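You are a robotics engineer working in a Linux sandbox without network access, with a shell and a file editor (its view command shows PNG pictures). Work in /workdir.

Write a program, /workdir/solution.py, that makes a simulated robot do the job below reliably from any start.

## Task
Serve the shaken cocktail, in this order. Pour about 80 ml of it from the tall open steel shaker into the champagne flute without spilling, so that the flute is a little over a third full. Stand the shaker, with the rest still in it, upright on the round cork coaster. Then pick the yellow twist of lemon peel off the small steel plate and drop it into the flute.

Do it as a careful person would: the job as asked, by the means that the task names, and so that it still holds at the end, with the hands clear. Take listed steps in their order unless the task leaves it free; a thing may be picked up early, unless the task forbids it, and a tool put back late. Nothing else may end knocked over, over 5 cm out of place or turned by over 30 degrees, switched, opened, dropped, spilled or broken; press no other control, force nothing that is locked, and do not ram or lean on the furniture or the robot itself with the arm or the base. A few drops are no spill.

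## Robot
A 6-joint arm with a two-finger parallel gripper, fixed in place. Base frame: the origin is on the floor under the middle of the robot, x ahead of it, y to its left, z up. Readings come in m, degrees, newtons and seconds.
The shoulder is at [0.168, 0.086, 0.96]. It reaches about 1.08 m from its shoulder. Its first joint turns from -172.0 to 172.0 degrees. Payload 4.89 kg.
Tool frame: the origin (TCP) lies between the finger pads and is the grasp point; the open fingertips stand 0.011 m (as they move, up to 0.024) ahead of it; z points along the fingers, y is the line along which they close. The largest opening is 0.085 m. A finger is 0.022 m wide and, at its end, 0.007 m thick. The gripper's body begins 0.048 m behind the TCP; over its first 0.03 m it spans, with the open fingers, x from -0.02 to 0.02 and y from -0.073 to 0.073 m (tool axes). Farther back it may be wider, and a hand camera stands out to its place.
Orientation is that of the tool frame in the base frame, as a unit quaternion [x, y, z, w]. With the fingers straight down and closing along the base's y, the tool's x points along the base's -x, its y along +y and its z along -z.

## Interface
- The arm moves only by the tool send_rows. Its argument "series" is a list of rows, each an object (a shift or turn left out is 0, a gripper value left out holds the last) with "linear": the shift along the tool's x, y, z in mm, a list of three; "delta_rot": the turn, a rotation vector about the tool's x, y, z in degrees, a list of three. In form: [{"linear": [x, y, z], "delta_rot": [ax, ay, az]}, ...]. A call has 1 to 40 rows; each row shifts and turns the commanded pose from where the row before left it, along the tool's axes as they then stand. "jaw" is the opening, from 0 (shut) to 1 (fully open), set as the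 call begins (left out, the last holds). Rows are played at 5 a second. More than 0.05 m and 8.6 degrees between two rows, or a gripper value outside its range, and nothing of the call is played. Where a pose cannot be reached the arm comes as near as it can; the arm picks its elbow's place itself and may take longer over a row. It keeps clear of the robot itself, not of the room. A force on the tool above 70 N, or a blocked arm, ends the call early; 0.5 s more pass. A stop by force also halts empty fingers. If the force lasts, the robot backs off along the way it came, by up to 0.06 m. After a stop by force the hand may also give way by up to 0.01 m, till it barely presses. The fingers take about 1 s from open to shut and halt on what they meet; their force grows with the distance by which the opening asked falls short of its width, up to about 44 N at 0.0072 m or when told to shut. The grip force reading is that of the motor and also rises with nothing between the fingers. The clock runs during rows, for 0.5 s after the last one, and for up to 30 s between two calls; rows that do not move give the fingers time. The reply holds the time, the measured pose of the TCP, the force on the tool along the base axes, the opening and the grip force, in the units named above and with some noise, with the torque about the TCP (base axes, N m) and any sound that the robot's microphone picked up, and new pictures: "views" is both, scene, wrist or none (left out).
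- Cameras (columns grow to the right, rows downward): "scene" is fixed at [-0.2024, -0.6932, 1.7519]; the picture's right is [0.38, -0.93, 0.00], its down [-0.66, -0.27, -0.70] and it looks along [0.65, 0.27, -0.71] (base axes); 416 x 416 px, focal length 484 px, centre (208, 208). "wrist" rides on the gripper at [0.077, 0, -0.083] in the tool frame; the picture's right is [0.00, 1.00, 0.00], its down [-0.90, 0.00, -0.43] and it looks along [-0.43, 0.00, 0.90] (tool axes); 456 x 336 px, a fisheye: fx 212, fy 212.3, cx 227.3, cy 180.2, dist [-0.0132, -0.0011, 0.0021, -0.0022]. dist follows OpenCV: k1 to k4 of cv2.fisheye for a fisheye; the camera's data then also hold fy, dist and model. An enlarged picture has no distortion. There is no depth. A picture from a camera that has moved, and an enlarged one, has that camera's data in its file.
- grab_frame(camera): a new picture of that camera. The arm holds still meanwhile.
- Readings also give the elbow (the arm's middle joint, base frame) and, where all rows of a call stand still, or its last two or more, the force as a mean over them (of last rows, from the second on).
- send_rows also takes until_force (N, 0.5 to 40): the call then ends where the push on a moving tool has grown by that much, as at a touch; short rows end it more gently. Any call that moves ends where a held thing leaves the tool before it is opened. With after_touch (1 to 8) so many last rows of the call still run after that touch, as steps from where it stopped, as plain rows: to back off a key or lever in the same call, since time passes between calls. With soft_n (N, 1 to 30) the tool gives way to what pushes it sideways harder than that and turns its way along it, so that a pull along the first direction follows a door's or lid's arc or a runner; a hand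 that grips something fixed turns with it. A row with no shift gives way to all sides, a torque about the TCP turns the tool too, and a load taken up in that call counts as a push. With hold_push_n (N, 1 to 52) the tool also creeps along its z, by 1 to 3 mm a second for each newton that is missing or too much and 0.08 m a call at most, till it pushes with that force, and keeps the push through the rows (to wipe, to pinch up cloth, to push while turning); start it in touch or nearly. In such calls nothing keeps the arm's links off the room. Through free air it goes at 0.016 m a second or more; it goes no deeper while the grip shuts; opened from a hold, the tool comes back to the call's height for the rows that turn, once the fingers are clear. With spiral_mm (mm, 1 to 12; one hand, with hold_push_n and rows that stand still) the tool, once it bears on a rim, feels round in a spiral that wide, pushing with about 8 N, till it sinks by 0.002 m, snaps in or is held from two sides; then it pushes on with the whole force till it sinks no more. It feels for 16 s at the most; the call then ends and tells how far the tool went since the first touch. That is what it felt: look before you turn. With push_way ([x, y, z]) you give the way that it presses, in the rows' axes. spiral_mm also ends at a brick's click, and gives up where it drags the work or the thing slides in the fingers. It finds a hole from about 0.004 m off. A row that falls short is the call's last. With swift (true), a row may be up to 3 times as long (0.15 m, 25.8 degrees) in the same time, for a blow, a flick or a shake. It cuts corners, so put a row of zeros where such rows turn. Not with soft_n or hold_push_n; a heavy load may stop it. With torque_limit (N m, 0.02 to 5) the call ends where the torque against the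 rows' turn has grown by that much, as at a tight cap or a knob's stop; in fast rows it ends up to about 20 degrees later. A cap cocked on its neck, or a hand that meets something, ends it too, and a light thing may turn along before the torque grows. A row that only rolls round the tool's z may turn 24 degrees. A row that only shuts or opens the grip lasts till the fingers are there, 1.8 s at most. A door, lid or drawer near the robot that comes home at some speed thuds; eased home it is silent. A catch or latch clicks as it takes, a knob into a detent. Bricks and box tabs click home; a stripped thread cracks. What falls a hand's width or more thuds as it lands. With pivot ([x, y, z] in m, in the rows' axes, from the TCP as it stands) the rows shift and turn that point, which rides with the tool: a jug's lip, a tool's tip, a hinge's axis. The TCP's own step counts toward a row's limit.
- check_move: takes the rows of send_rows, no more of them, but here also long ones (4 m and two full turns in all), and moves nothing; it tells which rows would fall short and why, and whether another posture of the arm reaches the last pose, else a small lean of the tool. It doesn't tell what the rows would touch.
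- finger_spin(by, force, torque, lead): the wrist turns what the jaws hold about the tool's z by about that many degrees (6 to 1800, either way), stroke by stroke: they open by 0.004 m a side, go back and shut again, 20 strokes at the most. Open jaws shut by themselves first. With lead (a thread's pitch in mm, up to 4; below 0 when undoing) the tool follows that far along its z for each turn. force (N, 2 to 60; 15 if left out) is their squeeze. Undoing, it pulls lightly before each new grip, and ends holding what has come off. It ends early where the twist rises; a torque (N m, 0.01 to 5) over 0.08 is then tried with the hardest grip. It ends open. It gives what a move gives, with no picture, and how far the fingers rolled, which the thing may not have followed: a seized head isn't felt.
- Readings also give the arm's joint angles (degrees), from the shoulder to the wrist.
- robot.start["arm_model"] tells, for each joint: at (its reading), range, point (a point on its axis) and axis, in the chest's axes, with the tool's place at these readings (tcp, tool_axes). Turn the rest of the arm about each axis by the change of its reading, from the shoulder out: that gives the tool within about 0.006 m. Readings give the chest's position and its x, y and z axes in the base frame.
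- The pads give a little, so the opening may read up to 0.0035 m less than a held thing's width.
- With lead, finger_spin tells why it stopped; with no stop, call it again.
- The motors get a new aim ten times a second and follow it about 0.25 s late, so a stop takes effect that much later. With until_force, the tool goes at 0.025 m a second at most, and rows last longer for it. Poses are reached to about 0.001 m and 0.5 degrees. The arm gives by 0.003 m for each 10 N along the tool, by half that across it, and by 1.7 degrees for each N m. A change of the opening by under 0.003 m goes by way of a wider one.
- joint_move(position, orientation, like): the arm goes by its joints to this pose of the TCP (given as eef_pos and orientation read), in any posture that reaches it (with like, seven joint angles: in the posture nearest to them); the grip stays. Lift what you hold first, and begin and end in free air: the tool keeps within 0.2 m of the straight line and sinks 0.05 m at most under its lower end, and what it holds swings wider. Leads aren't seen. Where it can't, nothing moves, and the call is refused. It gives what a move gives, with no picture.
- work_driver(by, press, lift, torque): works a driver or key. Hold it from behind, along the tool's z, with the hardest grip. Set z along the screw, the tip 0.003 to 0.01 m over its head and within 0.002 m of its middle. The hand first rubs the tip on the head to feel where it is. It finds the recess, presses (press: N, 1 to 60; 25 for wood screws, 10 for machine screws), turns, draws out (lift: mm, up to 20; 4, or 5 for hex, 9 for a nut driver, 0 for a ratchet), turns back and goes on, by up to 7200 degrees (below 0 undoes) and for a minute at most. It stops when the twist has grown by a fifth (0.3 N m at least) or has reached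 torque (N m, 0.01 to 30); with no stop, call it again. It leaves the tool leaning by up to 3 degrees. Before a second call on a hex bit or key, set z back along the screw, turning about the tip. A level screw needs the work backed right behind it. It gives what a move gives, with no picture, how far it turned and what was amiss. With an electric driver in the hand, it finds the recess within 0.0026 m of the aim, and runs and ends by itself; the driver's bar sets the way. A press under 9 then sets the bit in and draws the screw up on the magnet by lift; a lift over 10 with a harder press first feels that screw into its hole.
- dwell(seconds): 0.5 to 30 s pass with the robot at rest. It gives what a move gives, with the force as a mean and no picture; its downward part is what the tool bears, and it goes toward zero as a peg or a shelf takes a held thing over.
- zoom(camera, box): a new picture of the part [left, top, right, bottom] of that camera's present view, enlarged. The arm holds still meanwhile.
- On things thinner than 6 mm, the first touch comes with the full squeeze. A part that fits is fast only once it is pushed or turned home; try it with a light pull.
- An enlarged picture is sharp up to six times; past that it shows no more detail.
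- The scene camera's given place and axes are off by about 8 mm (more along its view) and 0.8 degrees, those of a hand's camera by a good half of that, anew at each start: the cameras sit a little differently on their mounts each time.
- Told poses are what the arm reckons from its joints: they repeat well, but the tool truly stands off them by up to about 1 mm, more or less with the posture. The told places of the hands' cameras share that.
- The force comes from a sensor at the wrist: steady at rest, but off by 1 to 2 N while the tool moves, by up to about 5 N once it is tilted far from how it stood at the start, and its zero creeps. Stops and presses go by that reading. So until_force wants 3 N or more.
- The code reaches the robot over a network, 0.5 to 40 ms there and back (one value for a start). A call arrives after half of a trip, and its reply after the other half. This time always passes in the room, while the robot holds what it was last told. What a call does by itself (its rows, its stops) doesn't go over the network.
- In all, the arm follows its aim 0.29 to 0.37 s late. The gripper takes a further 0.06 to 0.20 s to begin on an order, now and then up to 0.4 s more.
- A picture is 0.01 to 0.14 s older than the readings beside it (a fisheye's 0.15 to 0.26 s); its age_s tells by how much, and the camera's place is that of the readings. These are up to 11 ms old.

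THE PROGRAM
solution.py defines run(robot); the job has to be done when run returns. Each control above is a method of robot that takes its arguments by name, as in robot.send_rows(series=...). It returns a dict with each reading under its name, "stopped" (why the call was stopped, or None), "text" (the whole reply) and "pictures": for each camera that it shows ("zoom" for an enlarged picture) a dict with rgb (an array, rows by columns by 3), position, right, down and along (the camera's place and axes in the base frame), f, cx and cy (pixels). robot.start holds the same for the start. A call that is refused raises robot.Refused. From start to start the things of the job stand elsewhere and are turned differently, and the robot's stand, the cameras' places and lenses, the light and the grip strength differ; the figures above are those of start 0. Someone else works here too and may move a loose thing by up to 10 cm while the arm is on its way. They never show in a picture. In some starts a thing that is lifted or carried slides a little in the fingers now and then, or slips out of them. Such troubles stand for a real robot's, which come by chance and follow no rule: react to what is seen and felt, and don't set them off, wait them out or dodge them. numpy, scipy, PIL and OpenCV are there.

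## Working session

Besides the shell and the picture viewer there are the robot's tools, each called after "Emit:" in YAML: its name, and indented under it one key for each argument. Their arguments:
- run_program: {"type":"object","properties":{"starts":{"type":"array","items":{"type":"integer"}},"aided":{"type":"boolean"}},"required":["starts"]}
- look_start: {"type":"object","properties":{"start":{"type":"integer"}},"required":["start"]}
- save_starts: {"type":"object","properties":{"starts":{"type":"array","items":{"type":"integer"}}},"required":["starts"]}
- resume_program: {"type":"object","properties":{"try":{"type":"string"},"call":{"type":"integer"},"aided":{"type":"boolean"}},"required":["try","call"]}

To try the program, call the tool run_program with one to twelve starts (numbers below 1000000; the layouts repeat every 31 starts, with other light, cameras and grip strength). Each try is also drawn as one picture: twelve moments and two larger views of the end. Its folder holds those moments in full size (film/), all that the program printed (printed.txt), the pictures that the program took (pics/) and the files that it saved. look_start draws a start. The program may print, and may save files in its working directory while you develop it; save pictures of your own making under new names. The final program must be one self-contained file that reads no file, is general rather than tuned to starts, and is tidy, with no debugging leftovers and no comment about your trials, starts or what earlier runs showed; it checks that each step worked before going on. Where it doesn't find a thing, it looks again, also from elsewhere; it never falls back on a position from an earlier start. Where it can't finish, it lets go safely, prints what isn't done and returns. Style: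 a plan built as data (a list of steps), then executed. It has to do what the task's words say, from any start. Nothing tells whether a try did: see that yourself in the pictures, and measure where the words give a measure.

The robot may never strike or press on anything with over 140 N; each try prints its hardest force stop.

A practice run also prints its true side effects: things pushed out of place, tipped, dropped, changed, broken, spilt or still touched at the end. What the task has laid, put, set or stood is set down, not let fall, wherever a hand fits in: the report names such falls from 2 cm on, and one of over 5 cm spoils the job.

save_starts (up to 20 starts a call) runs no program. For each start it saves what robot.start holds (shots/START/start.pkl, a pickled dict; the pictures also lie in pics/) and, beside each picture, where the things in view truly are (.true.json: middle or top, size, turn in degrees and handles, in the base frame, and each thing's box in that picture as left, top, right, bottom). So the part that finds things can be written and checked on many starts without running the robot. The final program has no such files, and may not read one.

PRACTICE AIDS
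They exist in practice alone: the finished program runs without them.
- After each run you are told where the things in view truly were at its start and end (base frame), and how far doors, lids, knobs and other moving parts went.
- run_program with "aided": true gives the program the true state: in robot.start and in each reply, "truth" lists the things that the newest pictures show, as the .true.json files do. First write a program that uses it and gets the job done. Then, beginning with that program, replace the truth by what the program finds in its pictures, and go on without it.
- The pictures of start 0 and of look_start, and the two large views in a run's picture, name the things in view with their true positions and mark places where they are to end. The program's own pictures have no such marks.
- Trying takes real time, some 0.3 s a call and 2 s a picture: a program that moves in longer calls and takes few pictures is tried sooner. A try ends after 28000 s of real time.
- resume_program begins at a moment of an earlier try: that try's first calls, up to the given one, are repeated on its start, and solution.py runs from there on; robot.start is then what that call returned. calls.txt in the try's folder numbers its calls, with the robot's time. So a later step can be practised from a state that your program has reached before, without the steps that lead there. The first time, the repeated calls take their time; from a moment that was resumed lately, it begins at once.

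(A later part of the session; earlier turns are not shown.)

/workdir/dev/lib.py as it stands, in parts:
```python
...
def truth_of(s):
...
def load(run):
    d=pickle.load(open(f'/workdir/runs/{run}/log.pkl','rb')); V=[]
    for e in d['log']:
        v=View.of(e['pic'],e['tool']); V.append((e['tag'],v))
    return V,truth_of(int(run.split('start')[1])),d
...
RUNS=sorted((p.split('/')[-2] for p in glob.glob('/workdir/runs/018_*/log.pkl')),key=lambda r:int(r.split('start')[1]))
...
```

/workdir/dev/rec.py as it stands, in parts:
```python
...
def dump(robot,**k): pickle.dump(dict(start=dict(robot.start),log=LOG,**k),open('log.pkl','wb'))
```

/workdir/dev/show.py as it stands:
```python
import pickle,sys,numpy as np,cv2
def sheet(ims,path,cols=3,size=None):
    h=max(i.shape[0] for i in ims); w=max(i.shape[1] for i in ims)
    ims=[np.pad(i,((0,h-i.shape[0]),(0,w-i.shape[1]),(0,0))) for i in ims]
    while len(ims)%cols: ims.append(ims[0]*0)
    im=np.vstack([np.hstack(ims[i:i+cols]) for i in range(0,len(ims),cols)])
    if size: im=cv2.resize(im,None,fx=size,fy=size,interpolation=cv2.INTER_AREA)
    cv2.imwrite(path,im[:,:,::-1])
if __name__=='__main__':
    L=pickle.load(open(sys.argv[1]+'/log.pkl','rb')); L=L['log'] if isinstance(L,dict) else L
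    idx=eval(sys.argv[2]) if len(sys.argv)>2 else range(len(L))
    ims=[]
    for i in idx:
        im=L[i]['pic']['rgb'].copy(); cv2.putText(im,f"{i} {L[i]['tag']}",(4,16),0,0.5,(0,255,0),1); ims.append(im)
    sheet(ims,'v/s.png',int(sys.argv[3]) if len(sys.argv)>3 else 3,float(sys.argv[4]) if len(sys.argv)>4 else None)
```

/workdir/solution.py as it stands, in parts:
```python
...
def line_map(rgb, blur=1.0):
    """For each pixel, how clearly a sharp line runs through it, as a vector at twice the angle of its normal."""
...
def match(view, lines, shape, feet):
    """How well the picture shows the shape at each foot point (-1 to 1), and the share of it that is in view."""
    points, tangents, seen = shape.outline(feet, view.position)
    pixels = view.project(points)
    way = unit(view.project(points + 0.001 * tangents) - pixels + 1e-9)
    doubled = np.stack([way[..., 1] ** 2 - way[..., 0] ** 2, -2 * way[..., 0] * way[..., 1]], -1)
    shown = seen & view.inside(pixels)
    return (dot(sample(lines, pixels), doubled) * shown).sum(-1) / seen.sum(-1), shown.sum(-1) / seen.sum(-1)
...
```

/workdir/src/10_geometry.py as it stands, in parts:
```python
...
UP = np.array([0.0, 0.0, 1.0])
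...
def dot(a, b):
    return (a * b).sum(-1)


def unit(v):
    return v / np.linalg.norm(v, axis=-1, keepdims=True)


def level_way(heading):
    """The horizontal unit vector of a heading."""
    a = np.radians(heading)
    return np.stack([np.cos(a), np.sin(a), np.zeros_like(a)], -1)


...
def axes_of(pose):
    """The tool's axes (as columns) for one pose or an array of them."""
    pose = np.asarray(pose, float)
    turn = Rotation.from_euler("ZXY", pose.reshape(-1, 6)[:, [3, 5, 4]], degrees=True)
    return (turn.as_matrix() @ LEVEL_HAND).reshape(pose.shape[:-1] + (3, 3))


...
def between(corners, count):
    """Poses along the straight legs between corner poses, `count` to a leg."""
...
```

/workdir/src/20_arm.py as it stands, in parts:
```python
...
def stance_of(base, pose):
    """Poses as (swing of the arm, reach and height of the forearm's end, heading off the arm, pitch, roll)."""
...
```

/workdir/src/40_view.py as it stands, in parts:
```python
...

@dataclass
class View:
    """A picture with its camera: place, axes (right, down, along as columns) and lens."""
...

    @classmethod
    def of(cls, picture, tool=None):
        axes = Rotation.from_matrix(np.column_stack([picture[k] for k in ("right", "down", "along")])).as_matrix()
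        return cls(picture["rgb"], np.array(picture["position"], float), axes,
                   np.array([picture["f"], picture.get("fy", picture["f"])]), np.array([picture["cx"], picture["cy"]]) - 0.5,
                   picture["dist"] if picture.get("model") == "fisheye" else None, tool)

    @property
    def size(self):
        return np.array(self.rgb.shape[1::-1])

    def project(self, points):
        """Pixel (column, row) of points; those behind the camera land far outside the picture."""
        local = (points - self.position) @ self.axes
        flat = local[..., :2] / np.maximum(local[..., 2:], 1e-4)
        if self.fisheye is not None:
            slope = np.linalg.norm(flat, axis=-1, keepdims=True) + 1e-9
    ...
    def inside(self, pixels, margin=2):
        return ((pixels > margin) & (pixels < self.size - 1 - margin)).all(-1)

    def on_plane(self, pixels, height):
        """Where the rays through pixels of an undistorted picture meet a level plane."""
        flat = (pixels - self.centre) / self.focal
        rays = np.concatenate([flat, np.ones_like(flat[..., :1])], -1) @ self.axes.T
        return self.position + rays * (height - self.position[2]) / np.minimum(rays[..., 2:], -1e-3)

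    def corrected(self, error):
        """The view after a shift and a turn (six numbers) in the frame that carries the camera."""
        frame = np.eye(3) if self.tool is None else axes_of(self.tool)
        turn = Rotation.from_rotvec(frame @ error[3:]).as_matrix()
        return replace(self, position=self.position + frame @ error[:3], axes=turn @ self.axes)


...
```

View /workdir/v/s.png

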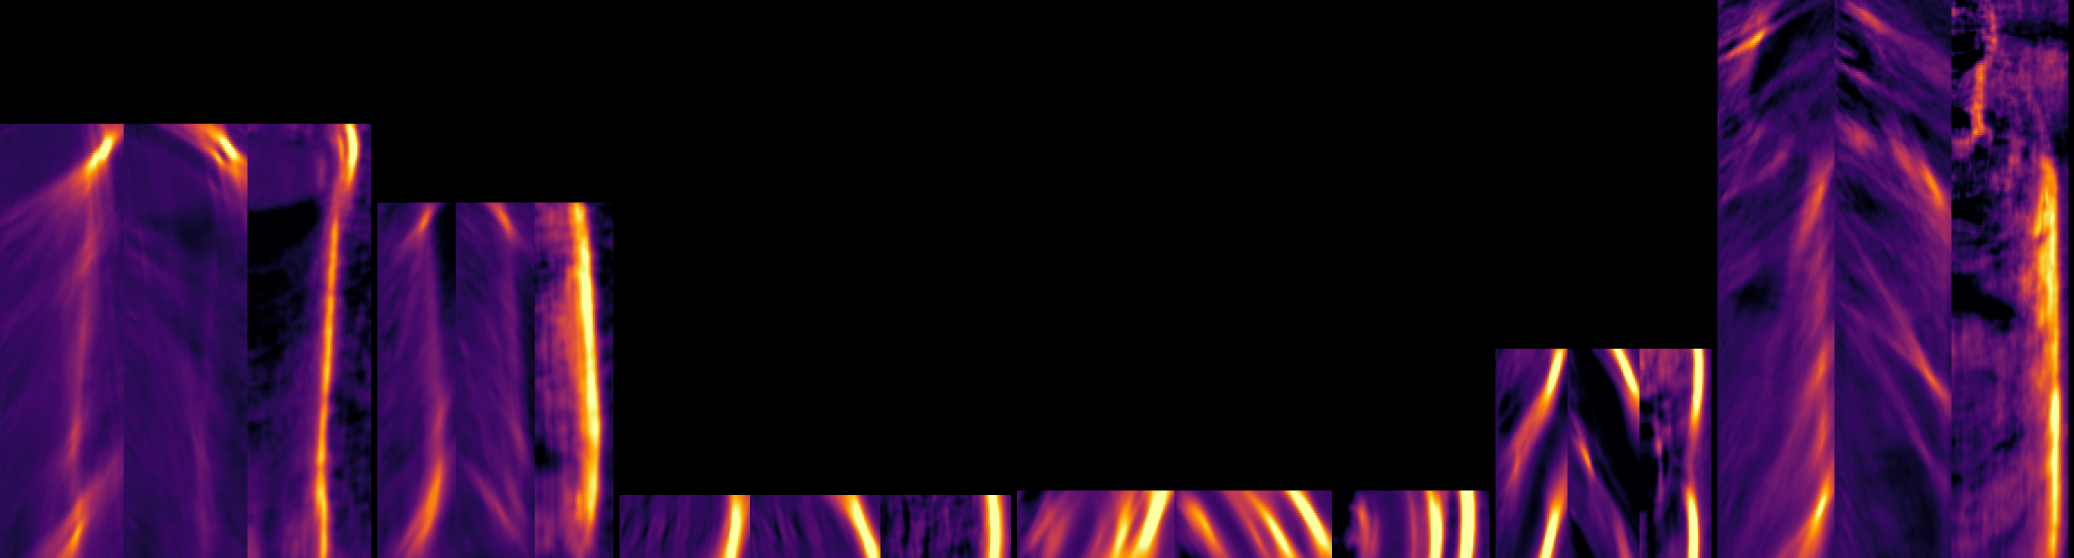

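```bash
cd /workdir && python3 - <<'EOF'
p='src/40_view.py'; s=open(p).read()
i=s.index('@dataclass\nclass View'); j=s.index('    @property\n    def size')
s=s[:i]+'''def line_map(rgb):
    """For each pixel, how clearly a sharp line runs through it, as a vector at twice the angle of its normal.

    A third channel is one wherever the picture tells anything.
    """
    tone = np.sqrt(rgb.astype(np.float32) + 4)
    tone = cv2.GaussianBlur(tone, (0, 0), 0.7) - cv2.GaussianBlur(tone, (0, 0), 3.0)
    across, down = cv2.Sobel(tone, cv2.CV_32F, 1, 0), cv2.Sobel(tone, cv2.CV_32F, 0, 1)
    moments = np.dstack([dot(across, across) - dot(down, down), 2 * dot(across, down), dot(across, across) + dot(down, down)])
    moments = cv2.GaussianBlur(moments, (0, 0), 0.8)
    energy = moments[..., 2]
    usual = 0.5 * energy + cv2.GaussianBlur(energy, (0, 0), 3.0) + 3 * np.median(energy) + 1e-6
    lines = np.dstack([moments[..., 0] / usual, moments[..., 1] / usual, np.ones_like(usual)])
    return np.pad(lines[2:-2, 2:-2], ((2, 2), (2, 2), (0, 0)))


@dataclass
class View:
    """A picture with its camera: place, axes (right, down, along as columns) and lens."""
    rgb: np.ndarray
    lines: np.ndarray
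    position: np.ndarray
    axes: np.ndarray
    focal: np.ndarray
    centre: np.ndarray
    fisheye: np.ndarray = None
    tool: np.ndarray = None                       # the pose of the hand, if that carries the camera
    error: np.ndarray = 0.0                       # of the mount, as far as it is allowed for

    @classmethod
    def of(cls, picture, tool=None):
        axes = Rotation.from_matrix(np.column_stack([picture[k] for k in ("right", "down", "along")])).as_matrix()
        return cls(picture["rgb"], line_map(picture["rgb"]), np.array(picture["position"], float), axes,
                   np.array([picture["f"], picture.get("fy", picture["f"])]), np.array([picture["cx"], picture["cy"]]) - 0.5,
                   picture["dist"] if picture.get("model") == "fisheye" else None, tool)

'''+s[j:]
s=s.replace('''        """The view after a shift and a turn (six numbers) in the frame that carries the camera."""
        frame = np.eye(3) if self.tool is None else axes_of(self.tool)
        turn = Rotation.from_rotvec(frame @ error[3:]).as_matrix()
        return replace(self, position=self.position + frame @ error[:3], axes=turn @ self.axes)''','''        """The view with an error of the mount allowed for: a shift and a turn in the frame that carries the camera."""
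        frame = np.eye(3) if self.tool is None else axes_of(self.tool)
        shift, turn = (error - self.error).reshape(2, 3) @ frame.T
        return replace(self, position=self.position + shift, axes=Rotation.from_rotvec(turn).as_matrix() @ self.axes, error=error)''')
open(p,'w').write(s)
EOF
cat > src/50_shapes.py <<'EOF'
# ---------------------------------------------------------------- round things in pictures

@dataclass(frozen=True)
class Shape:
    """An upright round thing by the lines that it shows, each given by (radius, height) in millimetres."""
    name: str
    radius: float
    height: float
    rims: tuple                                   # whole rings
    wall: tuple = ()                              # its outline; of the first point's ring the near side shows
    clear: float = 0.3                            # the match from which on it counts as seen

    @property
    def middle(self):
        return self.height / 2 * UP

    @property
    def cylinders(self):
        """Radius and top of a few cylinders that together hold the thing."""
        corners = [(r / 1000 + 0.001, h / 1000) for r, h in self.rims + self.wall]
        return [(r, h + 0.005) for r, h in corners if not any(a > r - 0.001 and b > h for a, b in corners)]

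    def outline(self, foot, eye, count):
        """Points and tangents of the lines that the thing shows to an eye, and which of them are seen."""
        toward = eye - foot
        span = np.hypot(toward[..., 0], toward[..., 1])[..., None]
        facing = np.arctan2(toward[..., 1], toward[..., 0])[..., None]
        parts = []
        for r, h in np.array(self.rims) / 1000:
            angle = 0 * facing + np.linspace(0, 2 * np.pi, count, endpoint=False)
            parts.append((r, h, angle, np.ones(angle.shape, bool), None))
        if self.wall:
            wall = np.array(self.wall) / 1000
            length = np.concatenate([[0], np.cumsum(np.linalg.norm(np.diff(wall, axis=0), axis=1))])
            marks = np.linspace(0, length[-1], count // 2 + 1)
            r, h = (np.interp(marks, length, column) for column in wall.T)
            r, h, slope = (r[1:] + r[:-1]) / 2, (h[1:] + h[:-1]) / 2, np.diff(r) / np.diff(h)
            cosine = (r + slope * (toward[..., 2:] - h)) / (span + 1e-6)
            for side in (-1, 1):
                parts.append((r, h, facing + side * np.arccos(np.clip(cosine, -1, 1)), np.abs(cosine) < 1, slope))
            angle = facing + np.linspace(-1.1, 1.1, count // 3)
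            parts.append((*wall[0], angle, np.broadcast_to(cosine[..., :1] < 0.8, angle.shape), None))
        points, tangents = [], []
        for r, h, angle, _, slope in parts:
            cos, sin, zero = np.cos(angle), np.sin(angle), np.zeros_like(angle)
            points.append(foot[..., None, :] + np.stack([r * cos, r * sin, zero + h], -1))
            tangents.append(np.stack([-sin, cos, zero], -1) if slope is None else
                            unit(np.cross(np.stack([cos, sin, zero - slope], -1), points[-1] - eye)))
        return np.concatenate(points, -2), np.concatenate(tangents, -2), np.concatenate([p[3] for p in parts], -1)


SHAKER = Shape("shaker", 0.047, 0.176, ((46.6, 175), (42, 170)), ((33.5, 3), (32, 25), (38.7, 140)))
FLUTE = Shape("flute", 0.027, 0.143, ((20.8, 142.5),), ((23.5, 14), (26, 28), (26.5, 50), (24, 90), (21, 142)))
COASTER = Shape("coaster", 0.05, 0.006, ((50.2, 3),))
PLATE = Shape("plate", 0.062, 0.012, ((60.5, 10.5), (45.5, 2)))
BOTTLE = Shape("bottle", 0.046, 0.232, ((17.5, 227),), ((45.5, 12), (45.5, 156), (34, 178)))
JIGGER = Shape("jigger", 0.026, 0.076, ((26.2, 76),), ((24, 0), (9, 33), (26, 76)))


def line_samples(view, points, tangents):
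    """Pixels of points on lines, and what the line map holds where such a line runs."""
    pixels = view.project(points)
    way = unit(view.project(points + 0.001 * tangents) - pixels + 1e-9)
    return pixels, np.stack([way[..., 1] ** 2 - way[..., 0] ** 2, -2 * way[..., 0] * way[..., 1]], -1)


def square(reach, step):
    """Evenly spaced offsets from -reach to reach."""
    return np.linspace(-reach, reach, 2 * int(np.ceil(reach / step)) + 1)


def grid(centre, marks):
    return centre + np.stack(np.meshgrid(marks, marks, [0.0], indexing="ij"), -1)[:, :, 0]


def match_map(look, shape, centre, marks, count=24):
    """How well the views of a look show the shape, up to about 1, for a square of foot points round a centre.

    The outline is worked out on a coarse grid and interpolated in between.
    """
    knots = square(marks[-1], 0.02)
    blend = np.maximum(1 - np.abs(marks[:, None] - knots) / (knots[1] - knots[0]), 0).astype(np.float32)
    found, shown = np.zeros((2, len(marks), len(marks)), np.float32)
    for view in look:
        points, tangents, seen = shape.outline(grid(centre, knots), view.position, count)
        pixels, expected = line_samples(view, points, tangents)
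        in_view = ndimage.binary_dilation(view.inside(pixels, -30).any(-1))
        if not in_view.any():
            continue
        rows, columns = (slice(used[0], used[-1] + 1) for used in (np.flatnonzero(blend @ in_view.any(axis)) for axis in (1, 0)))
        weight = (seen / np.maximum(seen.sum(-1, keepdims=True), 1))[..., None]
        fields = np.concatenate([pixels, expected * weight, weight], -1).transpose(2, 3, 0, 1)
        for field in np.ascontiguousarray(fields, np.float32):
            column, row, first, second, share = blend[rows] @ field @ blend[columns].T
            lines = cv2.remap(view.lines, column, row, cv2.INTER_LINEAR)
            found[rows, columns] += lines[..., 0] * first + lines[..., 1] * second
            shown[rows, columns] += lines[..., 2] * share
    return found / np.maximum(shown, 0.7)


def best_place(looks, shape, centre, reach, step=0.002, slack=0.0, others=None, count=24):
    """The foot point near a centre that suits the looks best, and its mean match.

    The looks may disagree by `slack`; places taken by other things are left out.
    """
    marks = square(reach, step)
    feet = grid(centre, marks)
    width = 2 * int(round(slack / step)) + 1
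    score = np.mean([ndimage.maximum_filter(match_map(look, shape, centre, marks, count), width) for look in looks], 0)
    for other, foot in (others or {}).items():
        score[np.linalg.norm((feet - foot)[..., :2], axis=-1) < 0.75 * (shape.radius + other.radius)] = -1
    top = score > score.max() - 1e-6
    return feet[top].mean(0), float(score.max())


def fit(look, shape, foot, reach):
    """The exact foot point of a thing that stands about here, and its match."""
    foot, _ = best_place([look], shape, foot, reach, 0.001)
    return best_place([look], shape, foot, 0.0015, 0.00015, count=60)
EOF
cat > dev/q6.py <<'EOF'
exec(open('/workdir/dev/lib.py').read())
ERR=pickle.load(open('/workdir/dev/true_err.pkl','rb'))
def both(looks,sh,ctr,reach,step,slack,T,P):
    marks=square(reach,step); F=grid(ctr,marks); w=2*int(round(slack/step))+1
    S=np.mean([ndimage.maximum_filter(match_map(l,sh,ctr,marks),w) for l in looks],0)
    for o,f in P.items(): S[np.linalg.norm((F-f)[...,:2],axis=-1)<0.75*(sh.radius+o.radius)]=-1
    near=np.linalg.norm(F[...,:2]-T[sh.name],axis=-1)<0.04; i=np.unravel_index((S*~near).argmax(),S.shape)
    who=min(T,key=lambda n:np.linalg.norm(T[n]-F[i][:2])); who=who[:2] if np.linalg.norm(T[who]-F[i][:2])<0.08 else ''
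    return '%s %2d/%2d%-2s'%(sh.name[:2],100*S[near].max(),100*S[i],who)
for run in RUNS[int(sys.argv[1])::2]:
    V,T,d=load(run); ctr=np.append(np.mean([T[n] for n in ['shaker','coaster','plate','bottle','jigger']],0),0.92); t=time.time()
    looks=[[v for _,v in V[4*k:4*k+4]] for k in range(4)]; e=ERR[run]
    cal=[[v.corrected(e[6:] if v.tool is None else e[:6]) for v in l] for l in looks]
    out=[]
    for L,reach,step,slack,shapes in [(looks[:1],0.6,0.003,0,[PLATE,COASTER,SHAKER,BOTTLE]),(looks[1:3],0.4,0.002,0.008,[PLATE,COASTER,JIGGER,SHAKER,BOTTLE]),(cal,0.4,0.002,0.002,[PLATE,COASTER,JIGGER,SHAKER,BOTTLE,FLUTE])]:
        P={}
        for sh in shapes: out.append(both(L,sh,ctr,reach,step,slack,T,P)); P[sh]=np.append(T[sh.name],0.92)
        out.append('|')
    print(run[9:].rjust(3),*out,round(time.time()-t))
EOF
export OMP_NUM_THREADS=1; (python3 dev/q6.py 0 > /tmp/a.txt & python3 dev/q6.py 1 > /tmp/b.txt; wait); cat /tmp/a.txt /tmp/b.txt
```

```text
 94 pl 66/34   co 75/47sh sh 53/33   bo 47/28fl | pl 67/23co co 95/32bo ji 64/23   sh 47/22bo bo 42/28   | pl 72/29co co 86/22bo ji 58/16tw sh 49/18bo bo 43/15fl fl 45/16sh | 71
 97 pl 60/41   co 64/33   sh 44/22   bo 40/23   | pl 66/26co co 80/33bo ji 46/27sh sh 40/20bo bo 36/25   | pl 68/28co co 84/25bo ji 45/16sh sh 54/15bo bo 33/14   fl 37/18bo | 66
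102 pl 71/37   co 78/53   sh 40/38   bo 43/32   | pl 69/23co co 88/41bo ji 65/24tw sh 42/27bo bo 47/26bo | pl 74/25co co 85/32bo ji 64/15bo sh 42/22bo bo 45/14   fl 51/14fl | 62
105 pl 64/48fl co 65/47fl sh 52/29ji bo 46/29   | pl 73/23co co 80/36bo ji 68/22   sh 57/28bo bo 49/26   | pl 75/28co co 81/25bo ji 61/14bo sh 59/22bo bo 48/14fl fl 45/19   | 68
110 pl 81/39ji co 83/49ji sh 42/31   bo 35/28   | pl 68/24co co 89/36bo ji 65/22   sh 57/21bo bo 44/22   | pl 71/26co co 84/22bo ji 59/17bo sh 58/19bo bo 40/13fl fl 43/17fl | 62
114 pl 65/37ji co 70/45li sh 42/27   bo 32/25   | pl 72/26co co 79/36bo ji 67/24   sh 53/29bo bo 47/29bo | pl 72/27co co 86/25bo ji 64/16bo sh 54/20bo bo 41/16   fl 47/17   | 59
 96 pl 76/38co co 98/53sh sh 57/33   bo 41/29   | pl 63/22co co 98/33bo ji 69/22   sh 55/26bo bo 48/23bo | pl 71/29co co 96/22sh ji 61/16bo sh 56/19bo bo 41/13   fl 30/15bo | 66
 98 pl 68/43   co 75/49bo sh 47/30   bo 40/29   | pl 73/24co co 92/32bo ji 69/24fl sh 61/22bo bo 46/28   | pl 75/28co co 87/21   ji 62/15bo sh 54/18bo bo 43/16fl fl 49/16fl | 64
103 pl 55/43   co 59/41bo sh 43/28   bo 39/29fl | pl 67/25co co 97/38bo ji 67/22   sh 60/26bo bo 47/24   | pl 70/28co co 87/23bo ji 64/17bo sh 57/20bo bo 37/14   fl 43/14bo | 67
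109 pl 64/35co co 49/39   sh 52/27bo bo 49/29   | pl 54/26co co 84/36bo ji 66/22   sh 45/22bo bo 43/26bo | pl 64/22co co 77/19   ji 43/16bo sh 51/18bo bo 40/14bo fl 44/17   | 62
111 pl 70/39   co 79/37   sh 56/42   bo 38/28   | pl 69/24co co 92/38bo ji 70/21   sh 61/24bo bo 47/30   | pl 61/24co co 93/24bo ji 64/16bo sh 62/18bo bo 34/14pa fl 50/16   | 66
120 pl 74/37co co 91/44sh sh 59/30bo bo 44/35bo | pl 71/22co co 83/37bo ji 64/21   sh 41/22bo bo 46/27   | pl 71/28co co 85/22bo ji 66/17fl sh 45/18bo bo 43/16   fl 40/15   | 55
```

```bash
cd /workdir && cat > src/55_chart.py <<'EOF'
# ---------------------------------------------------------------- where the things stand

BAR_HEIGHT = 0.92
UNCERTAINTY = np.array([0.003, 0.003, 0.005] + [0.006] * 3 + [0.01] * 3 + [0.014] * 3 + [0.003])   # cameras, counter
LANDMARKS = (PLATE, COASTER, JIGGER, SHAKER, BOTTLE)
WORK_REACH = 0.4


class Chart:
    """The places of the things. Their sightings also serve to true both cameras and the counter's height."""

    def __init__(self, eye, scene):
        self.eye, self.scene = eye, scene
        self.surface = BAR_HEIGHT
        self.places = {}                          # shape: foot point
        self.visited = []                         # all foot points at which something has stood
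        self.tracks = {}                          # shape: index of its present foot point among those
        self.sightings = []                       # (track, view, pixel of the rim's middle, its height over the counter)

    def trued(self, look):
        return [view.corrected((self.scene if view.tool is None else self.eye).error) for view in look]

    def others(self, shape):
        return {other: foot for other, foot in self.places.items() if other is not shape}

    def enter(self, shape, foot):
        """Enters a thing at a new place."""
        self.tracks[shape] = len(self.visited)
        self.visited.append(foot)
        self.places[shape] = foot

    def add_sighting(self, shape, view, foot):
        rim = foot + shape.rims[0][1] / 1000 * UP
        self.sightings.append((self.tracks[shape], view, view.project(rim), rim[2] - self.surface))

    def adjust(self):
        """Finds the errors of the cameras, the counter's height and the places with which all sightings agree."""
        feet = np.array(self.visited)

        def misfit(values):
            shifts = values[13:].reshape(-1, 2)
            rows = [values[:13] / UNCERTAINTY, shifts.ravel() / 0.05]
            for track, view, pixel, height in self.sightings:
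                view = view.corrected(values[6:12] if view.tool is None else values[:6])
                point = view.on_plane(pixel, BAR_HEIGHT + values[12] + height)
                rows.append((point[:2] - feet[track, :2] - shifts[track]) / (0.0004 + 0.0005 * np.linalg.norm(point - view.position)))
            return np.concatenate(rows)

        guess = np.concatenate([self.eye.error, self.scene.error, [self.surface - BAR_HEIGHT], np.zeros(2 * len(feet))])
        values = optimize.least_squares(misfit, guess, loss="soft_l1", x_scale=0.001, ftol=1e-3).x
        self.eye.error, self.scene.error = values[:6], values[6:12]
        for foot, shift in zip(self.visited, values[13:].reshape(-1, 2)):
            foot += [*shift, BAR_HEIGHT + values[12] - self.surface]
        self.surface = BAR_HEIGHT + values[12]

    def sketch(self, looks, centre, reach, **search):
        """Begins anew with the things that are easy to see, each where the looks show it best."""
        self.places, self.visited, self.tracks, self.sightings = {}, [], {}, []
        for shape in LANDMARKS:
            foot, match = best_place([self.trued(look) for look in looks], shape, np.append(centre[:2], self.surface),
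                                     reach, others=self.places, **search)
            if match > shape.clear:
                self.enter(shape, foot)

    def measure(self, looks):
        """Measures the things in each of the looks, and trues the cameras by that."""
        for reach in (0.016, 0.004):
            self.sightings = []
            for look, (shape, foot) in itertools.product(map(self.trued, looks), self.places.items()):
                seen, match = fit(look, shape, foot, reach * (3 if look[0].tool is None else 1))
                if match > shape.clear:
                    self.add_sighting(shape, look[0], seen)
            self.adjust()
EOF
python3 - <<'EOF'
p='/workdir/src/50_shapes.py'; s=open(p).read()
s=s.replace("(38.7, 140)))","(38.7, 140)), 0.32)").replace("(21, 142)))","(21, 142)), 0.24)").replace("((50.2, 3),))","((50.2, 3),), clear=0.5)").replace("(45.5, 2)))","(45.5, 2)), clear=0.42)").replace("(34, 178)))","(34, 178)), 0.3)").replace("(26, 76)))","(26, 76)), 0.35)")
open(p,'w').write(s)
EOF
cat > dev/q7.py <<'EOF'
exec(open('/workdir/dev/lib.py').read())
class C: 
    def __init__(s): s.error=np.zeros(6)
def E(p,t): return '%4.1f,%4.1f'%tuple((p[:2]-t[:2])*1e3)
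for run in RUNS[int(sys.argv[1])::2]:
    V,T,d=load(run); ctr=np.append(np.mean([T[n] for n in ['shaker','coaster','plate','bottle','jigger']],0),0.92); t=time.time()
    looks=[[v for _,v in V[4*k:4*k+4]] for k in range(4)]; ch=Chart(C(),C())
    ch.sketch(looks[1:3],ctr,0.4,slack=0.008); ch.measure(looks)
    f,m=best_place([ch.trued(l) for l in looks],FLUTE,np.append(ctr[:2],ch.surface),0.4,slack=0.002,others=ch.places); ch.enter(FLUTE,f); ch.measure(looks)
    print(run[9:].rjust(3),'dz %.1f'%((ch.surface-0.92)*1e3),(ch.eye.error[:3]*1e3).round(1),len(ch.sightings),' '.join(sh.name[:2]+' '+E(p,T[sh.name]) for sh,p in ch.places.items() if sh in (SHAKER,FLUTE,COASTER,PLATE)),round(time.time()-t))
    pickle.dump(ch,open(f'/tmp/chart_{run}.pkl','wb'))
EOF
export OMP_NUM_THREADS=1; (python3 dev/q7.py 0 > /tmp/a.txt & python3 dev/q7.py 1 > /tmp/b.txt; wait); cat /tmp/a.txt /tmp/b.txt
```

```text
 94 dz 11.3 [ 0.5  4.6 -4. ] 24 pl -5.3, 4.2 co -3.5,-0.0 sh  5.5, 6.0 fl  0.8, 4.6 25
 97 dz 0.6 [ 5.1 -3.4 -3.5] 22 pl -2.0,-0.1 co -1.2,-1.7 sh  0.1,-0.9 fl  0.2, 1.3 26
102 dz 2.9 [-4.4 -3.  -4.2] 23 pl -4.7,-0.9 co -4.0,-2.8 sh  5.3, 3.2 fl -2.5,-3.3 23
105 dz 0.2 [ 2.9  3.1 -0.4] 24 pl  2.2, 0.2 co  1.2, 1.5 sh -1.0, 0.3 fl -1.4, 0.2 25
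110 dz 4.9 [-0.7 -0.6  1.8] 24 pl -2.5, 1.5 co -0.6,-2.7 sh  4.5, 1.8 fl  0.2, 1.0 26
114 dz -0.5 [-3.9 -1.3 -6.3] 24 pl -0.1, 0.8 co  0.2, 1.1 sh -3.1, 0.1 fl -1.4,-0.6 30
 96 dz 1.2 [-6.9  2.9  4.9] 23 pl -3.1, 1.7 co -2.3,-2.6 sh  3.5, 3.1 fl  3.7, 5.7 24
 98 dz -0.7 [-3.5  0.9 -0.5] 24 pl -2.3,-1.4 co  0.7,-3.3 sh  0.6, 2.3 fl  0.6,-2.9 26
103 dz 2.4 [-0.1 -0.9 -0. ] 22 pl -0.3, 1.5 co -1.8,-0.5 sh  2.8,-2.2 fl  2.2,-0.3 22
109 dz -0.4 [ 4.  -1.2 -1.8] 22 pl  1.5,-3.6 co  3.3, 1.4 sh -1.2, 1.1 fl  4.6,-1.7 26
111 dz 0.1 [-1.9 -0.5 -5.4] 22 pl  1.2, 0.2 co  0.7, 1.4 sh -1.7,-1.0 fl -3.2,-2.6 29
120 dz 1.4 [-2.7  0.6  5. ] 24 pl -4.4, 0.6 co -3.3,-4.5 sh  7.2, 2.3 fl  1.8, 2.0 29
```

```bash
cd /workdir && cat > dev/q8.py <<'EOF'
exec(open('/workdir/dev/lib.py').read())
class C: pass
ERR=pickle.load(open('/workdir/dev/true_err.pkl','rb'))
for run in RUNS:
    ch=pickle.load(open(f'/tmp/chart_{run}.pkl','rb')); T=truth_of(int(run.split('start')[1])); feet=np.array(ch.visited); names=[s.name for s in ch.places]
    def misfit(values):
        shifts = values[13:].reshape(-1, 2); rows = [values[:13] / UNCERTAINTY, shifts.ravel() / 0.05]
        for track, view, pixel, height in ch.sightings:
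            view = view.corrected(values[6:12] if view.tool is None else values[:6]); point = view.on_plane(pixel, BAR_HEIGHT + values[12] + height)
            rows.append((point[:2] - feet[track, :2] - shifts[track]) / (0.0004 + 0.0005 * np.linalg.norm(point - view.position)))
        return np.concatenate(rows)
    x0=np.r_[ch.eye.error,ch.scene.error,ch.surface-0.92,np.zeros(12)]; r0=misfit(x0)
    o=optimize.least_squares(misfit,x0,loss='soft_l1',x_scale=0.001); sd=np.sqrt(np.diag(np.linalg.inv(o.jac.T@o.jac)))
    err=np.array([feet[i,:2]+o.x[13:].reshape(-1,2)[i]-T[n] for i,n in enumerate(names)])*1e3
    print(run[9:],'cost %.1f -> %.1f'%((r0**2).sum(),(o.fun**2).sum()),'dz %.1f'%(o.x[12]*1e3),(o.x[:3]*1e3).round(1),'err',np.hypot(*err.T).round(1))
    if run in (RUNS[0],RUNS[1],RUNS[-1]):
        r=o.fun[25:].reshape(-1,2); print('   ',' '.join('%s%.1f'%(names[s[0]][0],np.hypot(*a)) for s,a in zip(ch.sightings,r)),'sd',(sd[:3]*1e3).round(1),np.degrees(sd[3:6]).round(2),(sd[12:16]*1e3).round(1))
EOF
python3 dev/q8.py
```

```text
94 cost 145.6 -> 145.6 dz 11.3 [ 0.5  4.6 -4. ] err [6.8 3.5 1.7 8.1 4.5 4.6]
    p0.6 c0.7 j1.4 s2.0 b0.8 f0.3 p1.5 c2.0 j0.8 s2.8 b5.3 f2.0 p2.1 c0.3 j1.3 s1.2 b1.8 f1.8 p0.5 c4.4 j1.2 s0.8 b0.5 f4.6 sd [2.4 1.6 4. ] [0.25 0.19 0.31] [3.5 1.3 1.6 1.2]
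96 cost 115.6 -> 115.6 dz 1.2 [-6.9  2.9  4.9] err [3.5 3.5 1.2 4.7 3.9 6.8]
    p1.4 c0.8 j0.7 s2.6 b1.9 f0.4 p0.5 c2.1 j0.3 s4.6 b1.7 f1.6 p1.2 c1.6 j0.9 s2.6 b3.3 f0.8 p0.7 c1.1 j2.6 s2.5 b3.8 sd [2.4 1.8 3.3] [0.24 0.17 0.25] [2.8 1.2 1.2 1.1]
97 cost 63.4 -> 63.3 dz 0.6 [ 5.1 -3.4 -3.5] err [2.  2.1 0.1 0.9 0.4 1.3]
98 cost 49.9 -> 49.9 dz -0.7 [-3.5  0.9 -0.4] err [2.7 3.4 1.2 2.4 3.8 2.9]
102 cost 36.1 -> 36.1 dz 2.9 [-4.4 -3.  -4.2] err [4.8 4.9 2.1 6.2 2.  4.1]
103 cost 44.2 -> 44.2 dz 2.4 [-0.1 -0.9 -0. ] err [1.5 1.8 1.4 3.5 4.9 2.2]
105 cost 45.3 -> 45.3 dz 0.2 [ 2.9  3.1 -0.4] err [2.2 1.9 1.2 1.1 2.  1.4]
109 cost 64.5 -> 64.5 dz -0.4 [ 4.  -1.2 -1.8] err [3.9 3.6 1.2 1.6 4.9 4.9]
110 cost 381.6 -> 381.7 dz 4.9 [-0.7 -0.6  1.8] err [2.9 2.7 2.3 4.8 6.8 1.1]
111 cost 73.6 -> 73.6 dz 0.1 [-1.9 -0.5 -5.4] err [1.2 1.6 1.8 1.9 2.2 4.1]
114 cost 53.5 -> 53.5 dz -0.5 [-3.9 -1.3 -6.3] err [0.8 1.1 1.9 3.1 2.6 1.5]
120 cost 109.5 -> 109.5 dz 1.4 [-2.7  0.6  5. ] err [4.4 5.6 1.9 7.6 4.7 2.7]
    p0.9 c0.2 j0.7 s2.7 b5.8 f0.3 p0.3 c1.3 j0.9 s5.1 b1.1 f1.9 p1.7 c1.2 j0.1 s2.0 b0.8 f0.3 p1.1 c1.6 j0.5 s2.6 b1.8 f0.6 sd [1.5 1.4 3.6] [0.2  0.15 0.27] [2.4 1.3 1.5 1.5]
```

```bash
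cd /workdir && cat > dev/q9.py <<'EOF'
exec(open('/workdir/dev/lib.py').read())
ERR=pickle.load(open('/workdir/dev/true_err.pkl','rb'))
var=[SHAKER,replace(SHAKER,wall=()),replace(SHAKER,rims=((46.6,175),),wall=()),replace(SHAKER,rims=((47.2,175),(44.6,175)),wall=()),replace(SHAKER,rims=((47.2,175),(44.6,175))),COASTER,PLATE,replace(PLATE,rims=PLATE.rims[:1]),JIGGER,replace(JIGGER,wall=()),FLUTE,BOTTLE]
R={}
for run in RUNS:
    V,T,d=load(run); e=ERR[run]
    looks=[[v.corrected(e[6:] if v.tool is None else e[:6]) for _,v in V[a:b]] for a,b in [(0,4),(4,8),(8,12),(12,16),(17,18),(18,19)]]
    for k,sh in enumerate(var):
        for j,l in enumerate(looks):
            if j>3 and sh.name!='shaker': continue
            p,m=fit(l,sh,np.append(T[sh.name],0.92),0.008); R.setdefault((k,min(j,1) if j<4 else 2),[]).append((np.linalg.norm(p[:2]-T[sh.name])*1e3,m))
for k,sh in enumerate(var):
    print(sh.name,sh.rims,len(sh.wall),' | '.join('med %.1f p90 %.1f max %.1f m %.2f min %.2f'%(*np.percentile(np.array(R[k,j])[:,0],[50,90,100]),np.median(np.array(R[k,j])[:,1]),np.min(np.array(R[k,j])[:,1])) for j in range(3) if (k,j) in R))
EOF
python3 dev/q9.py
```

```text
shaker ((46.6, 175), (42, 170)) 3 med 0.8 p90 1.6 max 1.8 m 0.58 min 0.46 | med 0.8 p90 2.6 max 5.8 m 0.59 min 0.30 | med 0.6 p90 1.4 max 2.2 m 0.60 min 0.48
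shaker ((46.6, 175), (42, 170)) 0 med 0.9 p90 1.6 max 2.4 m 0.66 min 0.51 | med 0.9 p90 2.0 max 6.1 m 0.66 min 0.18 | med 0.6 p90 1.5 max 2.7 m 0.68 min 0.51
shaker ((46.6, 175),) 0 med 1.2 p90 1.9 max 2.4 m 0.78 min 0.54 | med 1.2 p90 3.4 max 7.1 m 0.76 min 0.21 | med 0.8 p90 1.8 max 3.0 m 0.76 min 0.58
shaker ((47.2, 175), (44.6, 175)) 0 med 0.9 p90 1.5 max 2.1 m 0.67 min 0.50 | med 1.1 p90 2.8 max 5.3 m 0.65 min 0.17 | med 0.9 p90 2.5 max 3.4 m 0.55 min 0.47
shaker ((47.2, 175), (44.6, 175)) 3 med 0.7 p90 1.7 max 1.8 m 0.58 min 0.45 | med 0.9 p90 2.9 max 5.3 m 0.56 min 0.28 | med 0.6 p90 1.4 max 1.7 m 0.53 min 0.44
coaster ((50.2, 3),) 0 med 0.7 p90 1.1 max 1.6 m 0.93 min 0.57 | med 0.7 p90 1.8 max 5.9 m 0.97 min 0.81
plate ((60.5, 10.5), (45.5, 2)) 0 med 1.6 p90 2.5 max 2.6 m 0.77 min 0.66 | med 1.5 p90 2.7 max 5.8 m 0.74 min 0.37
plate ((60.5, 10.5),) 0 med 1.1 p90 1.9 max 2.4 m 0.91 min 0.84 | med 1.5 p90 2.7 max 6.1 m 0.86 min 0.54
jigger ((26.2, 76),) 3 med 1.0 p90 2.1 max 2.2 m 0.50 min 0.12 | med 1.2 p90 2.2 max 4.6 m 0.70 min 0.17
jigger ((26.2, 76),) 0 med 1.2 p90 2.5 max 8.3 m 0.68 min 0.19 | med 1.1 p90 2.1 max 3.3 m 0.81 min 0.29
flute ((20.8, 142.5),) 5 med 1.8 p90 2.1 max 3.0 m 0.42 min 0.30 | med 1.6 p90 2.5 max 3.5 m 0.49 min 0.19
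bottle ((17.5, 227),) 3 med 1.2 p90 7.0 max 9.5 m 0.46 min 0.37 | med 2.2 p90 4.7 max 10.0 m 0.44 min 0.19
```

```bash
cd /workdir && cat > dev/q10.py <<'EOF'
exec(open('/workdir/dev/lib.py').read())
ERR=pickle.load(open('/workdir/dev/true_err.pkl','rb'))
for run in ['018_start94','018_start102','018_start120','018_start109']:
    V,T,d=load(run); e=ERR[run]; print(run)
    for i in range(4,16):
        v=V[i][1].corrected(e[:6]); out=[]
        for sh in [COASTER,replace(PLATE,rims=PLATE.rims[:1]),JIGGER,SHAKER]:
            f=np.append(T[sh.name],0.92); u=v.project(f+sh.height*UP)
            if not v.inside(u,10): continue
            p,m=fit([v],sh,f,0.012); out.append('%s(%.2f) %s'%(sh.name[0],m,((v.project(p+sh.height*UP)-u)/v.focal*1e3).round(1)))
        g=d['log'][i]; print('  ',i,'f %.0f'%v.focal[0],v.centre.round(0),'age',g['pic'].get('age_s'),'off',((g['tool']-g['aim'])*[1e3,1e3,1e3,1,1,1]).round(1)[[0,1,2,4]],*out) if out else None
EOF
python3 dev/q10.py
```

```text
018_start94
   5 f 683 [453. 188.] age 0.184 off [-0.1 -0.5  0.1  0.2] c(1.00) [ 3.4 -0.6] p(0.88) [5.2 1.4]
   6 f 446 [ 26. 563.] age 0.201 off [-0.1 -0.5  0.1  0.2] s(0.53) [ 8.1 -0.7]
   7 f 680 [ -3. 188.] age 0.174 off [-0.1 -0.5  0.1  0.2] j(0.60) [ 4.1 -1.1]
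   8 f 449 [424. 564.] age 0.184 off [-0.6 -0.2 -0.4 -0. ] p(0.70) [-0.7  9.4]
   9 f 683 [453. 188.] age 0.2 off [-0.6 -0.2 -0.4 -0. ] c(0.95) [-1.9  5.2] j(0.81) [-0.4  9.3]
   10 f 446 [ 26. 563.] age 0.173 off [-0.6 -0.2 -0.4 -0. ] s(0.58) [-3.5 13.5]
   12 f 449 [424. 564.] age 0.19 off [-0.6 -0.4 -0.8 -0.3] c(0.79) [-6.1 -7.7] j(0.54) [-7.4 -1.6]
   13 f 683 [453. 188.] age 0.197 off [-0.6 -0.4 -0.8 -0.3] s(0.38) [-12.1   2.4]
   14 f 446 [ 26. 563.] age 0.18 off [-0.6 -0.4 -0.8 -0.3] c(0.78) [-3.2 -8.4] p(0.85) [-5.4  3.2]
018_start102
   5 f 683 [453. 188.] age 0.206 off [ 0.4  0.8 -0.6 -0.1] c(0.97) [-0.4 -2.3] p(0.91) [ 1.2 -0.9]
   6 f 446 [ 26. 563.] age 0.212 off [ 0.4  0.8 -0.6 -0.1] s(0.46) [-1.6 -0.7]
   7 f 680 [ -3. 188.] age 0.209 off [ 0.4  0.8 -0.6 -0.1] j(0.58) [-0.8 -4.5]
   8 f 449 [424. 564.] age 0.223 off [ 0.3 -0.4  0.3  0.2] p(0.85) [3.  1.3]
   9 f 683 [453. 188.] age 0.21 off [ 0.3 -0.4  0.3  0.2] c(0.88) [ 0.  -0.5]
   10 f 446 [ 26. 563.] age 0.216 off [ 0.3 -0.4  0.3  0.2] s(0.58) [1.  1.2]
   12 f 449 [424. 564.] age 0.204 off [0.6 0.5 0.4 0.2] j(0.80) [0.9 3.4]
   14 f 446 [ 26. 563.] age 0.218 off [0.6 0.5 0.4 0.2] c(0.94) [0.  3.4] p(0.91) [-2.4  6.2]
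018_start120
   5 f 683 [453. 188.] age 0.176 off [ 0.2 -0.2 -0.4  0.1] p(0.84) [1.  0.4]
   6 f 446 [ 26. 563.] age 0.173 off [ 0.2 -0.2 -0.4  0.1] s(0.44) [-3.3  2.1]
   7 f 680 [ -3. 188.] age 0.17 off [ 0.2 -0.2 -0.4  0.1] c(0.79) [-0.8 -0.4] j(0.53) [-2.9 -1.7]
   8 f 449 [424. 564.] age 0.164 off [ 0.4  0.2 -0.7 -0. ] p(0.79) [ 2.  -1.6]
   9 f 683 [453. 188.] age 0.194 off [ 0.4  0.2 -0.7 -0. ] c(0.94) [-1.5 -1.8]
   10 f 446 [ 26. 563.] age 0.191 off [ 0.4  0.2 -0.7 -0. ] s(0.48) [ 0.3 -2.6]
   12 f 449 [424. 564.] age 0.167 off [ 0.2  0.2 -0.5  0.2] j(0.79) [ 1.2 -0.3]
   13 f 683 [453. 188.] age 0.177 off [ 0.2  0.2 -0.5  0.2] s(0.39) [5.8 1. ]
   14 f 446 [ 26. 563.] age 0.174 off [ 0.2  0.2 -0.5  0.2] c(0.89) [ 1.9 -0.7] p(0.92) [-0.9 -1.7]
018_start109
   5 f 683 [453. 188.] age 0.194 off [ 0.3 -0.1 -0.3  0.1] p(0.78) [3.5 2.7]
   6 f 446 [ 26. 563.] age 0.181 off [ 0.3 -0.1 -0.3  0.1] s(0.49) [1.8 1.3]
   7 f 680 [ -3. 188.] age 0.178 off [ 0.3 -0.1 -0.3  0.1] c(0.95) [0.8 0.8] j(0.56) [2.4 1.3]
   8 f 449 [424. 564.] age 0.187 off [ 0.3  0.3 -0.2 -0.1] p(0.60) [-2.3  2.7]
   9 f 683 [453. 188.] age 0.184 off [ 0.3  0.3 -0.2 -0.1] c(1.00) [-1.7 -1. ]
   10 f 446 [ 26. 563.] age 0.18 off [ 0.3  0.3 -0.2 -0.1] s(0.54) [-0.7  1.2]
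   12 f 449 [424. 564.] age 0.164 off [ 0.   0.5 -0.1  0.2] c(0.91) [ 2.3 -3.8] j(0.21) [ 2.3 -1.9]
   13 f 683 [453. 188.] age 0.184 off [ 0.   0.5 -0.1  0.2] s(0.45) [ 0.9 -1.7]
   14 f 446 [ 26. 563.] age 0.18 off [ 0.   0.5 -0.1  0.2] p(0.85) [1.8 1.2]
```

```bash
cd /workdir && cat > dev/q11.py <<'EOF'
exec(open('/workdir/dev/lib.py').read())
for run in ['018_start94','018_start102']:
    V,T,d=load(run); print(run,{k:v.round(3).tolist() for k,v in T.items() if k in ('shaker','coaster','plate','jigger')})
    print({t['name']:t['centre'] for e in d['log'][4:16] for t in e['truth'] if t['name'] in ('cocktail shaker','coaster','garnish plate','jigger')})
    M0=None
    for i in [4,5,8,12,13,17,18,21]:
        v=V[i][1]; A=axes_of(v.tool); M=A.T@v.axes; M0=M if M0 is None else M0
        print(i,((v.position-v.tool[:3])@A*1e3).round(2),(Rotation.from_matrix(M@M0.T).as_rotvec()*1e3).round(2),v.tool.round(2),d['log'][i]['pic']['right'] if i==4 else '')
    print({k:v for k,v in d['log'][4]['pic'].items() if k!='rgb'})
EOF
python3 dev/q11.py
```

```text
018_start94 {'shaker': [0.151, -0.561], 'coaster': [0.553, -0.408], 'jigger': [0.381, -0.445], 'plate': [0.57, -0.61]}
{'cocktail shaker': [0.151, -0.561, 1.008], 'coaster': [0.553, -0.408, 0.923], 'jigger': [0.381, -0.445, 0.958]}
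4 [ 77.28   0.07 -82.93] [0. 0. 0.] [   0.58   -0.32    1.29 -137.68   45.16   -0.09] [-0.6755  0.7373  0.0028]
5 [ 77.28   0.07 -82.93] [0. 0. 0.] [   0.58   -0.32    1.29 -137.68   45.16   -0.09] 
8 [ 77.01  -0.1  -83.1 ] [-1.74  0.48  0.42] [  0.33  -0.28   1.32 -77.75  51.98  -0.1 ] 
12 [ 76.61  -0.51 -83.2 ] [ 0.75 -0.98  0.45] [ 0.2  -0.61  1.23 32.56 47.69  0.11] 
13 [ 76.61  -0.51 -83.2 ] [ 0.78 -0.98  0.48] [ 0.2  -0.61  1.23 32.56 47.69  0.11] 
17 [ 76.38  -0.11 -83.46] [1.28 0.85 1.74] [ 0.1  -0.61  1.15 44.92 36.14  0.14] 
18 [ 76.42   0.11 -83.4 ] [1.81 0.81 1.84] [ 0.1  -0.61  1.08 44.92 36.14  0.14] 
21 [ 76.63   0.07 -83.3 ] [-0.71 -0.82 -0.51] [ 0.08 -0.55  1.14 54.93 81.69  0.07] 
{'position': array([ 0.5802, -0.3188,  1.3996]), 'right': array([-0.6755,  0.7373,  0.0028]), 'down': array([ 0.695 ,  0.638 , -0.3314]), 'along': array([-0.2461, -0.2219, -0.9435]), 'f': 449.0, 'cx': 424.9, 'cy': 564.1, 'age_s': 0.178}
018_start102 {'shaker': [0.075, -0.581], 'coaster': [0.549, -0.467], 'jigger': [0.331, -0.445], 'plate': [0.52, -0.61]}
{'cocktail shaker': [0.075, -0.581, 1.008], 'coaster': [0.549, -0.467, 0.923], 'jigger': [0.331, -0.445, 0.958], 'garnish plate': [0.52, -0.61, 0.926]}
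4 [ 77.88  -0.19 -82.5 ] [0. 0. 0.] [   0.54   -0.35    1.29 -142.48   44.9    -0.04] [-0.6079  0.7941 -0.0003]
5 [ 77.88  -0.19 -82.5 ] [0. 0. 0.] [   0.54   -0.35    1.29 -142.48   44.9    -0.04] 
8 [ 77.66   0.31 -82.65] [-0.74  0.85  0.1 ] [  0.34  -0.29   1.32 -92.41  52.21  -0.03] 
12 [ 77.12   0.32 -82.99] [-1.44 -2.13 -0.25] [ 0.22 -0.6   1.28 37.63 64.17  0.23] 
13 [ 77.12   0.32 -82.99] [-1.44 -2.13 -0.25] [ 0.22 -0.6   1.28 37.63 64.17  0.23] 
17 [ 77.34  -0.41 -82.88] [-0.59  0.1   1.14] [  0.14  -0.61   1.2  154.92  31.99  -0.23] 
18 [ 77.41  -0.73 -82.97] [-0.85 -0.33  1.1 ] [  0.14  -0.61   1.07 154.92  31.99  -0.23] 
21 [ 78.11  -0.16 -82.57] [ 1.18 -1.41 -0.63] [   0.42   -0.08    1.12 -140.19   61.77    0.12] 
{'position': array([ 0.5476, -0.3505,  1.3986]), 'right': array([-0.6079,  0.7941, -0.0003]), 'down': array([ 0.7478,  0.5723, -0.3366]), 'along': array([-0.2672, -0.2048, -0.9416]), 'f': 449.0, 'cx': 424.9, 'cy': 564.1, 'age_s': 0.209}
```

```bash
cd /workdir && cat > dev/q12.py <<'EOF'
exec(open('/workdir/dev/lib.py').read())
import os
ERR=pickle.load(open('/workdir/dev/true_err.pkl','rb')); base=np.array([0.06,0,0.96])
if not os.path.exists('/tmp/obs.pkl'):
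  O={}
  for run in RUNS:
    V,T,d=load(run); e=ERR[run]; obs=[]
    for a,b,shs in [(4,8,0),(8,12,0),(12,16,0),(17,18,[SHAKER]),(18,19,[SHAKER]),(33,34,[COASTER]),(38,39,[PLATE]),(39,40,[PLATE])]:
        if b>len(V): continue
        l=[v.corrected(e[:6]) for _,v in V[a:b]]
        for sh in shs or [COASTER,PLATE,JIGGER,SHAKER]:
            f=np.append(T[sh.name],0.92); p,m=fit(l,replace(sh,rims=sh.rims[:1]) if sh is PLATE else sh,f,0.01); h=sh.rims[0][1]/1000*UP
            if m>0.4: obs.append((replace(V[a][1],rgb=None,lines=None),l[0].project(p+h),f+h,d['log'][a]['aim'],a,sh.name))
    O[run]=obs
  pickle.dump(O,open('/tmp/obs.pkl','wb'))
O=pickle.load(open('/tmp/obs.pkl','rb'))
for run,obs in O.items():
    v0=obs[0][0]; A0=axes_of(v0.tool); mp=(v0.position-v0.tool[:3])@A0; mA=A0.T@v0.axes; out=[]
    for mode in ['told','tool','aim','told+tilt','told+shift']:
        def res(x):
            r=[]
            for v,u,P,aim,a,n in obs:
                if mode in('tool','aim'):
                    p=v.tool if mode=='tool' else aim; A=axes_of(p); v=replace(v,position=p[:3]+A@mp,axes=A@mA)
                v=v.corrected(x[:6])
                if mode=='told+tilt': v=replace(v,axes=Rotation.from_rotvec(x[6]*level_way(stance_of(base,v.tool)[0]+90)).as_matrix()@v.axes)
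                if mode=='told+shift': P=P+x[6:9]
                r.append((v.project(P)-u)*np.linalg.norm(P-v.position)/v.focal)
            return np.r_[np.ravel(r)/0.0005,x/np.repeat([0.005,0.01,0.01],3)]
        o=optimize.least_squares(res,np.zeros(9),x_scale=0.001)
        out.append('%s %.2f'%(mode,0.5*np.sqrt((o.fun[:-9]**2).mean()))+(' %s'%(o.x[6:7 if 'tilt' in mode else 9]*1e3).round(1) if '+' in mode else '')+(' %s'%(o.x[:6]*1e3).round(0) if mode=='told' else ''))
    print(run[9:],len(obs),' | '.join(out))
EOF
python3 dev/q12.py
```

```text
94 16 told 2.33 [-1.  3. -5. -2.  9.  5.] | tool 2.48 | aim 2.59 | told+tilt 1.09 [-6.6] | told+shift 1.50 [-0.5  2.7  2.2]
96 14 told 0.56 [-2.  2. -4. -5.  2. -4.] | tool 0.75 | aim 0.63 | told+tilt 0.55 [0.4] | told+shift 0.49 [ 0.3 -0.2 -1.2]
97 16 told 0.78 [ 4. -4. -7.  7.  0. -2.] | tool 0.78 | aim 1.24 | told+tilt 0.77 [0.2] | told+shift 0.70 [-0.5 -0.5 -0.5]
98 17 told 0.71 [ -3.   2.  -4.   8.   2. -10.] | tool 0.81 | aim 1.34 | told+tilt 0.58 [1.3] | told+shift 0.61 [ 0.3 -0.5 -0.1]
102 16 told 1.41 [ -1.  -5. -10.   2.   3.  -1.] | tool 1.13 | aim 1.30 | told+tilt 1.38 [0.9] | told+shift 0.84 [-1.  -1.   1.6]
103 17 told 1.05 [-2. -3. -2. -7.  2.  4.] | tool 1.01 | aim 1.39 | told+tilt 0.97 [1.3] | told+shift 0.81 [ 0.1 -1.   0.8]
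105 17 told 0.78 [ 2. -1.  3. -2. -6.  4.] | tool 0.81 | aim 1.18 | told+tilt 0.71 [-1.1] | told+shift 0.62 [0.8 0.5 1.2]
109 16 told 0.88 [  2.   0.   5.   6.  -2. -10.] | tool 1.00 | aim 1.10 | told+tilt 0.87 [-0.4] | told+shift 0.73 [0.8 0.5 0.8]
110 17 told 0.82 [-4. -3. -4. -7.  1.  1.] | tool 0.75 | aim 1.25 | told+tilt 0.74 [1.2] | told+shift 0.65 [ 0.4 -0.7 -0.1]
111 16 told 0.57 [-3.  0.  0.  2. -2. -2.] | tool 0.82 | aim 1.23 | told+tilt 0.56 [-0.3] | told+shift 0.52 [-0.4 -0.3 -1.1]
114 17 told 0.75 [-4. -2. -1.  3. -5.  0.] | tool 0.68 | aim 1.30 | told+tilt 0.69 [-1.] | told+shift 0.70 [-0.6 -0.  -1.4]
120 16 told 1.02 [-0.  3. -4.  4.  4. -7.] | tool 0.93 | aim 1.21 | told+tilt 0.96 [1.1] | told+shift 0.86 [-0.1 -0.8 -0.1]
```

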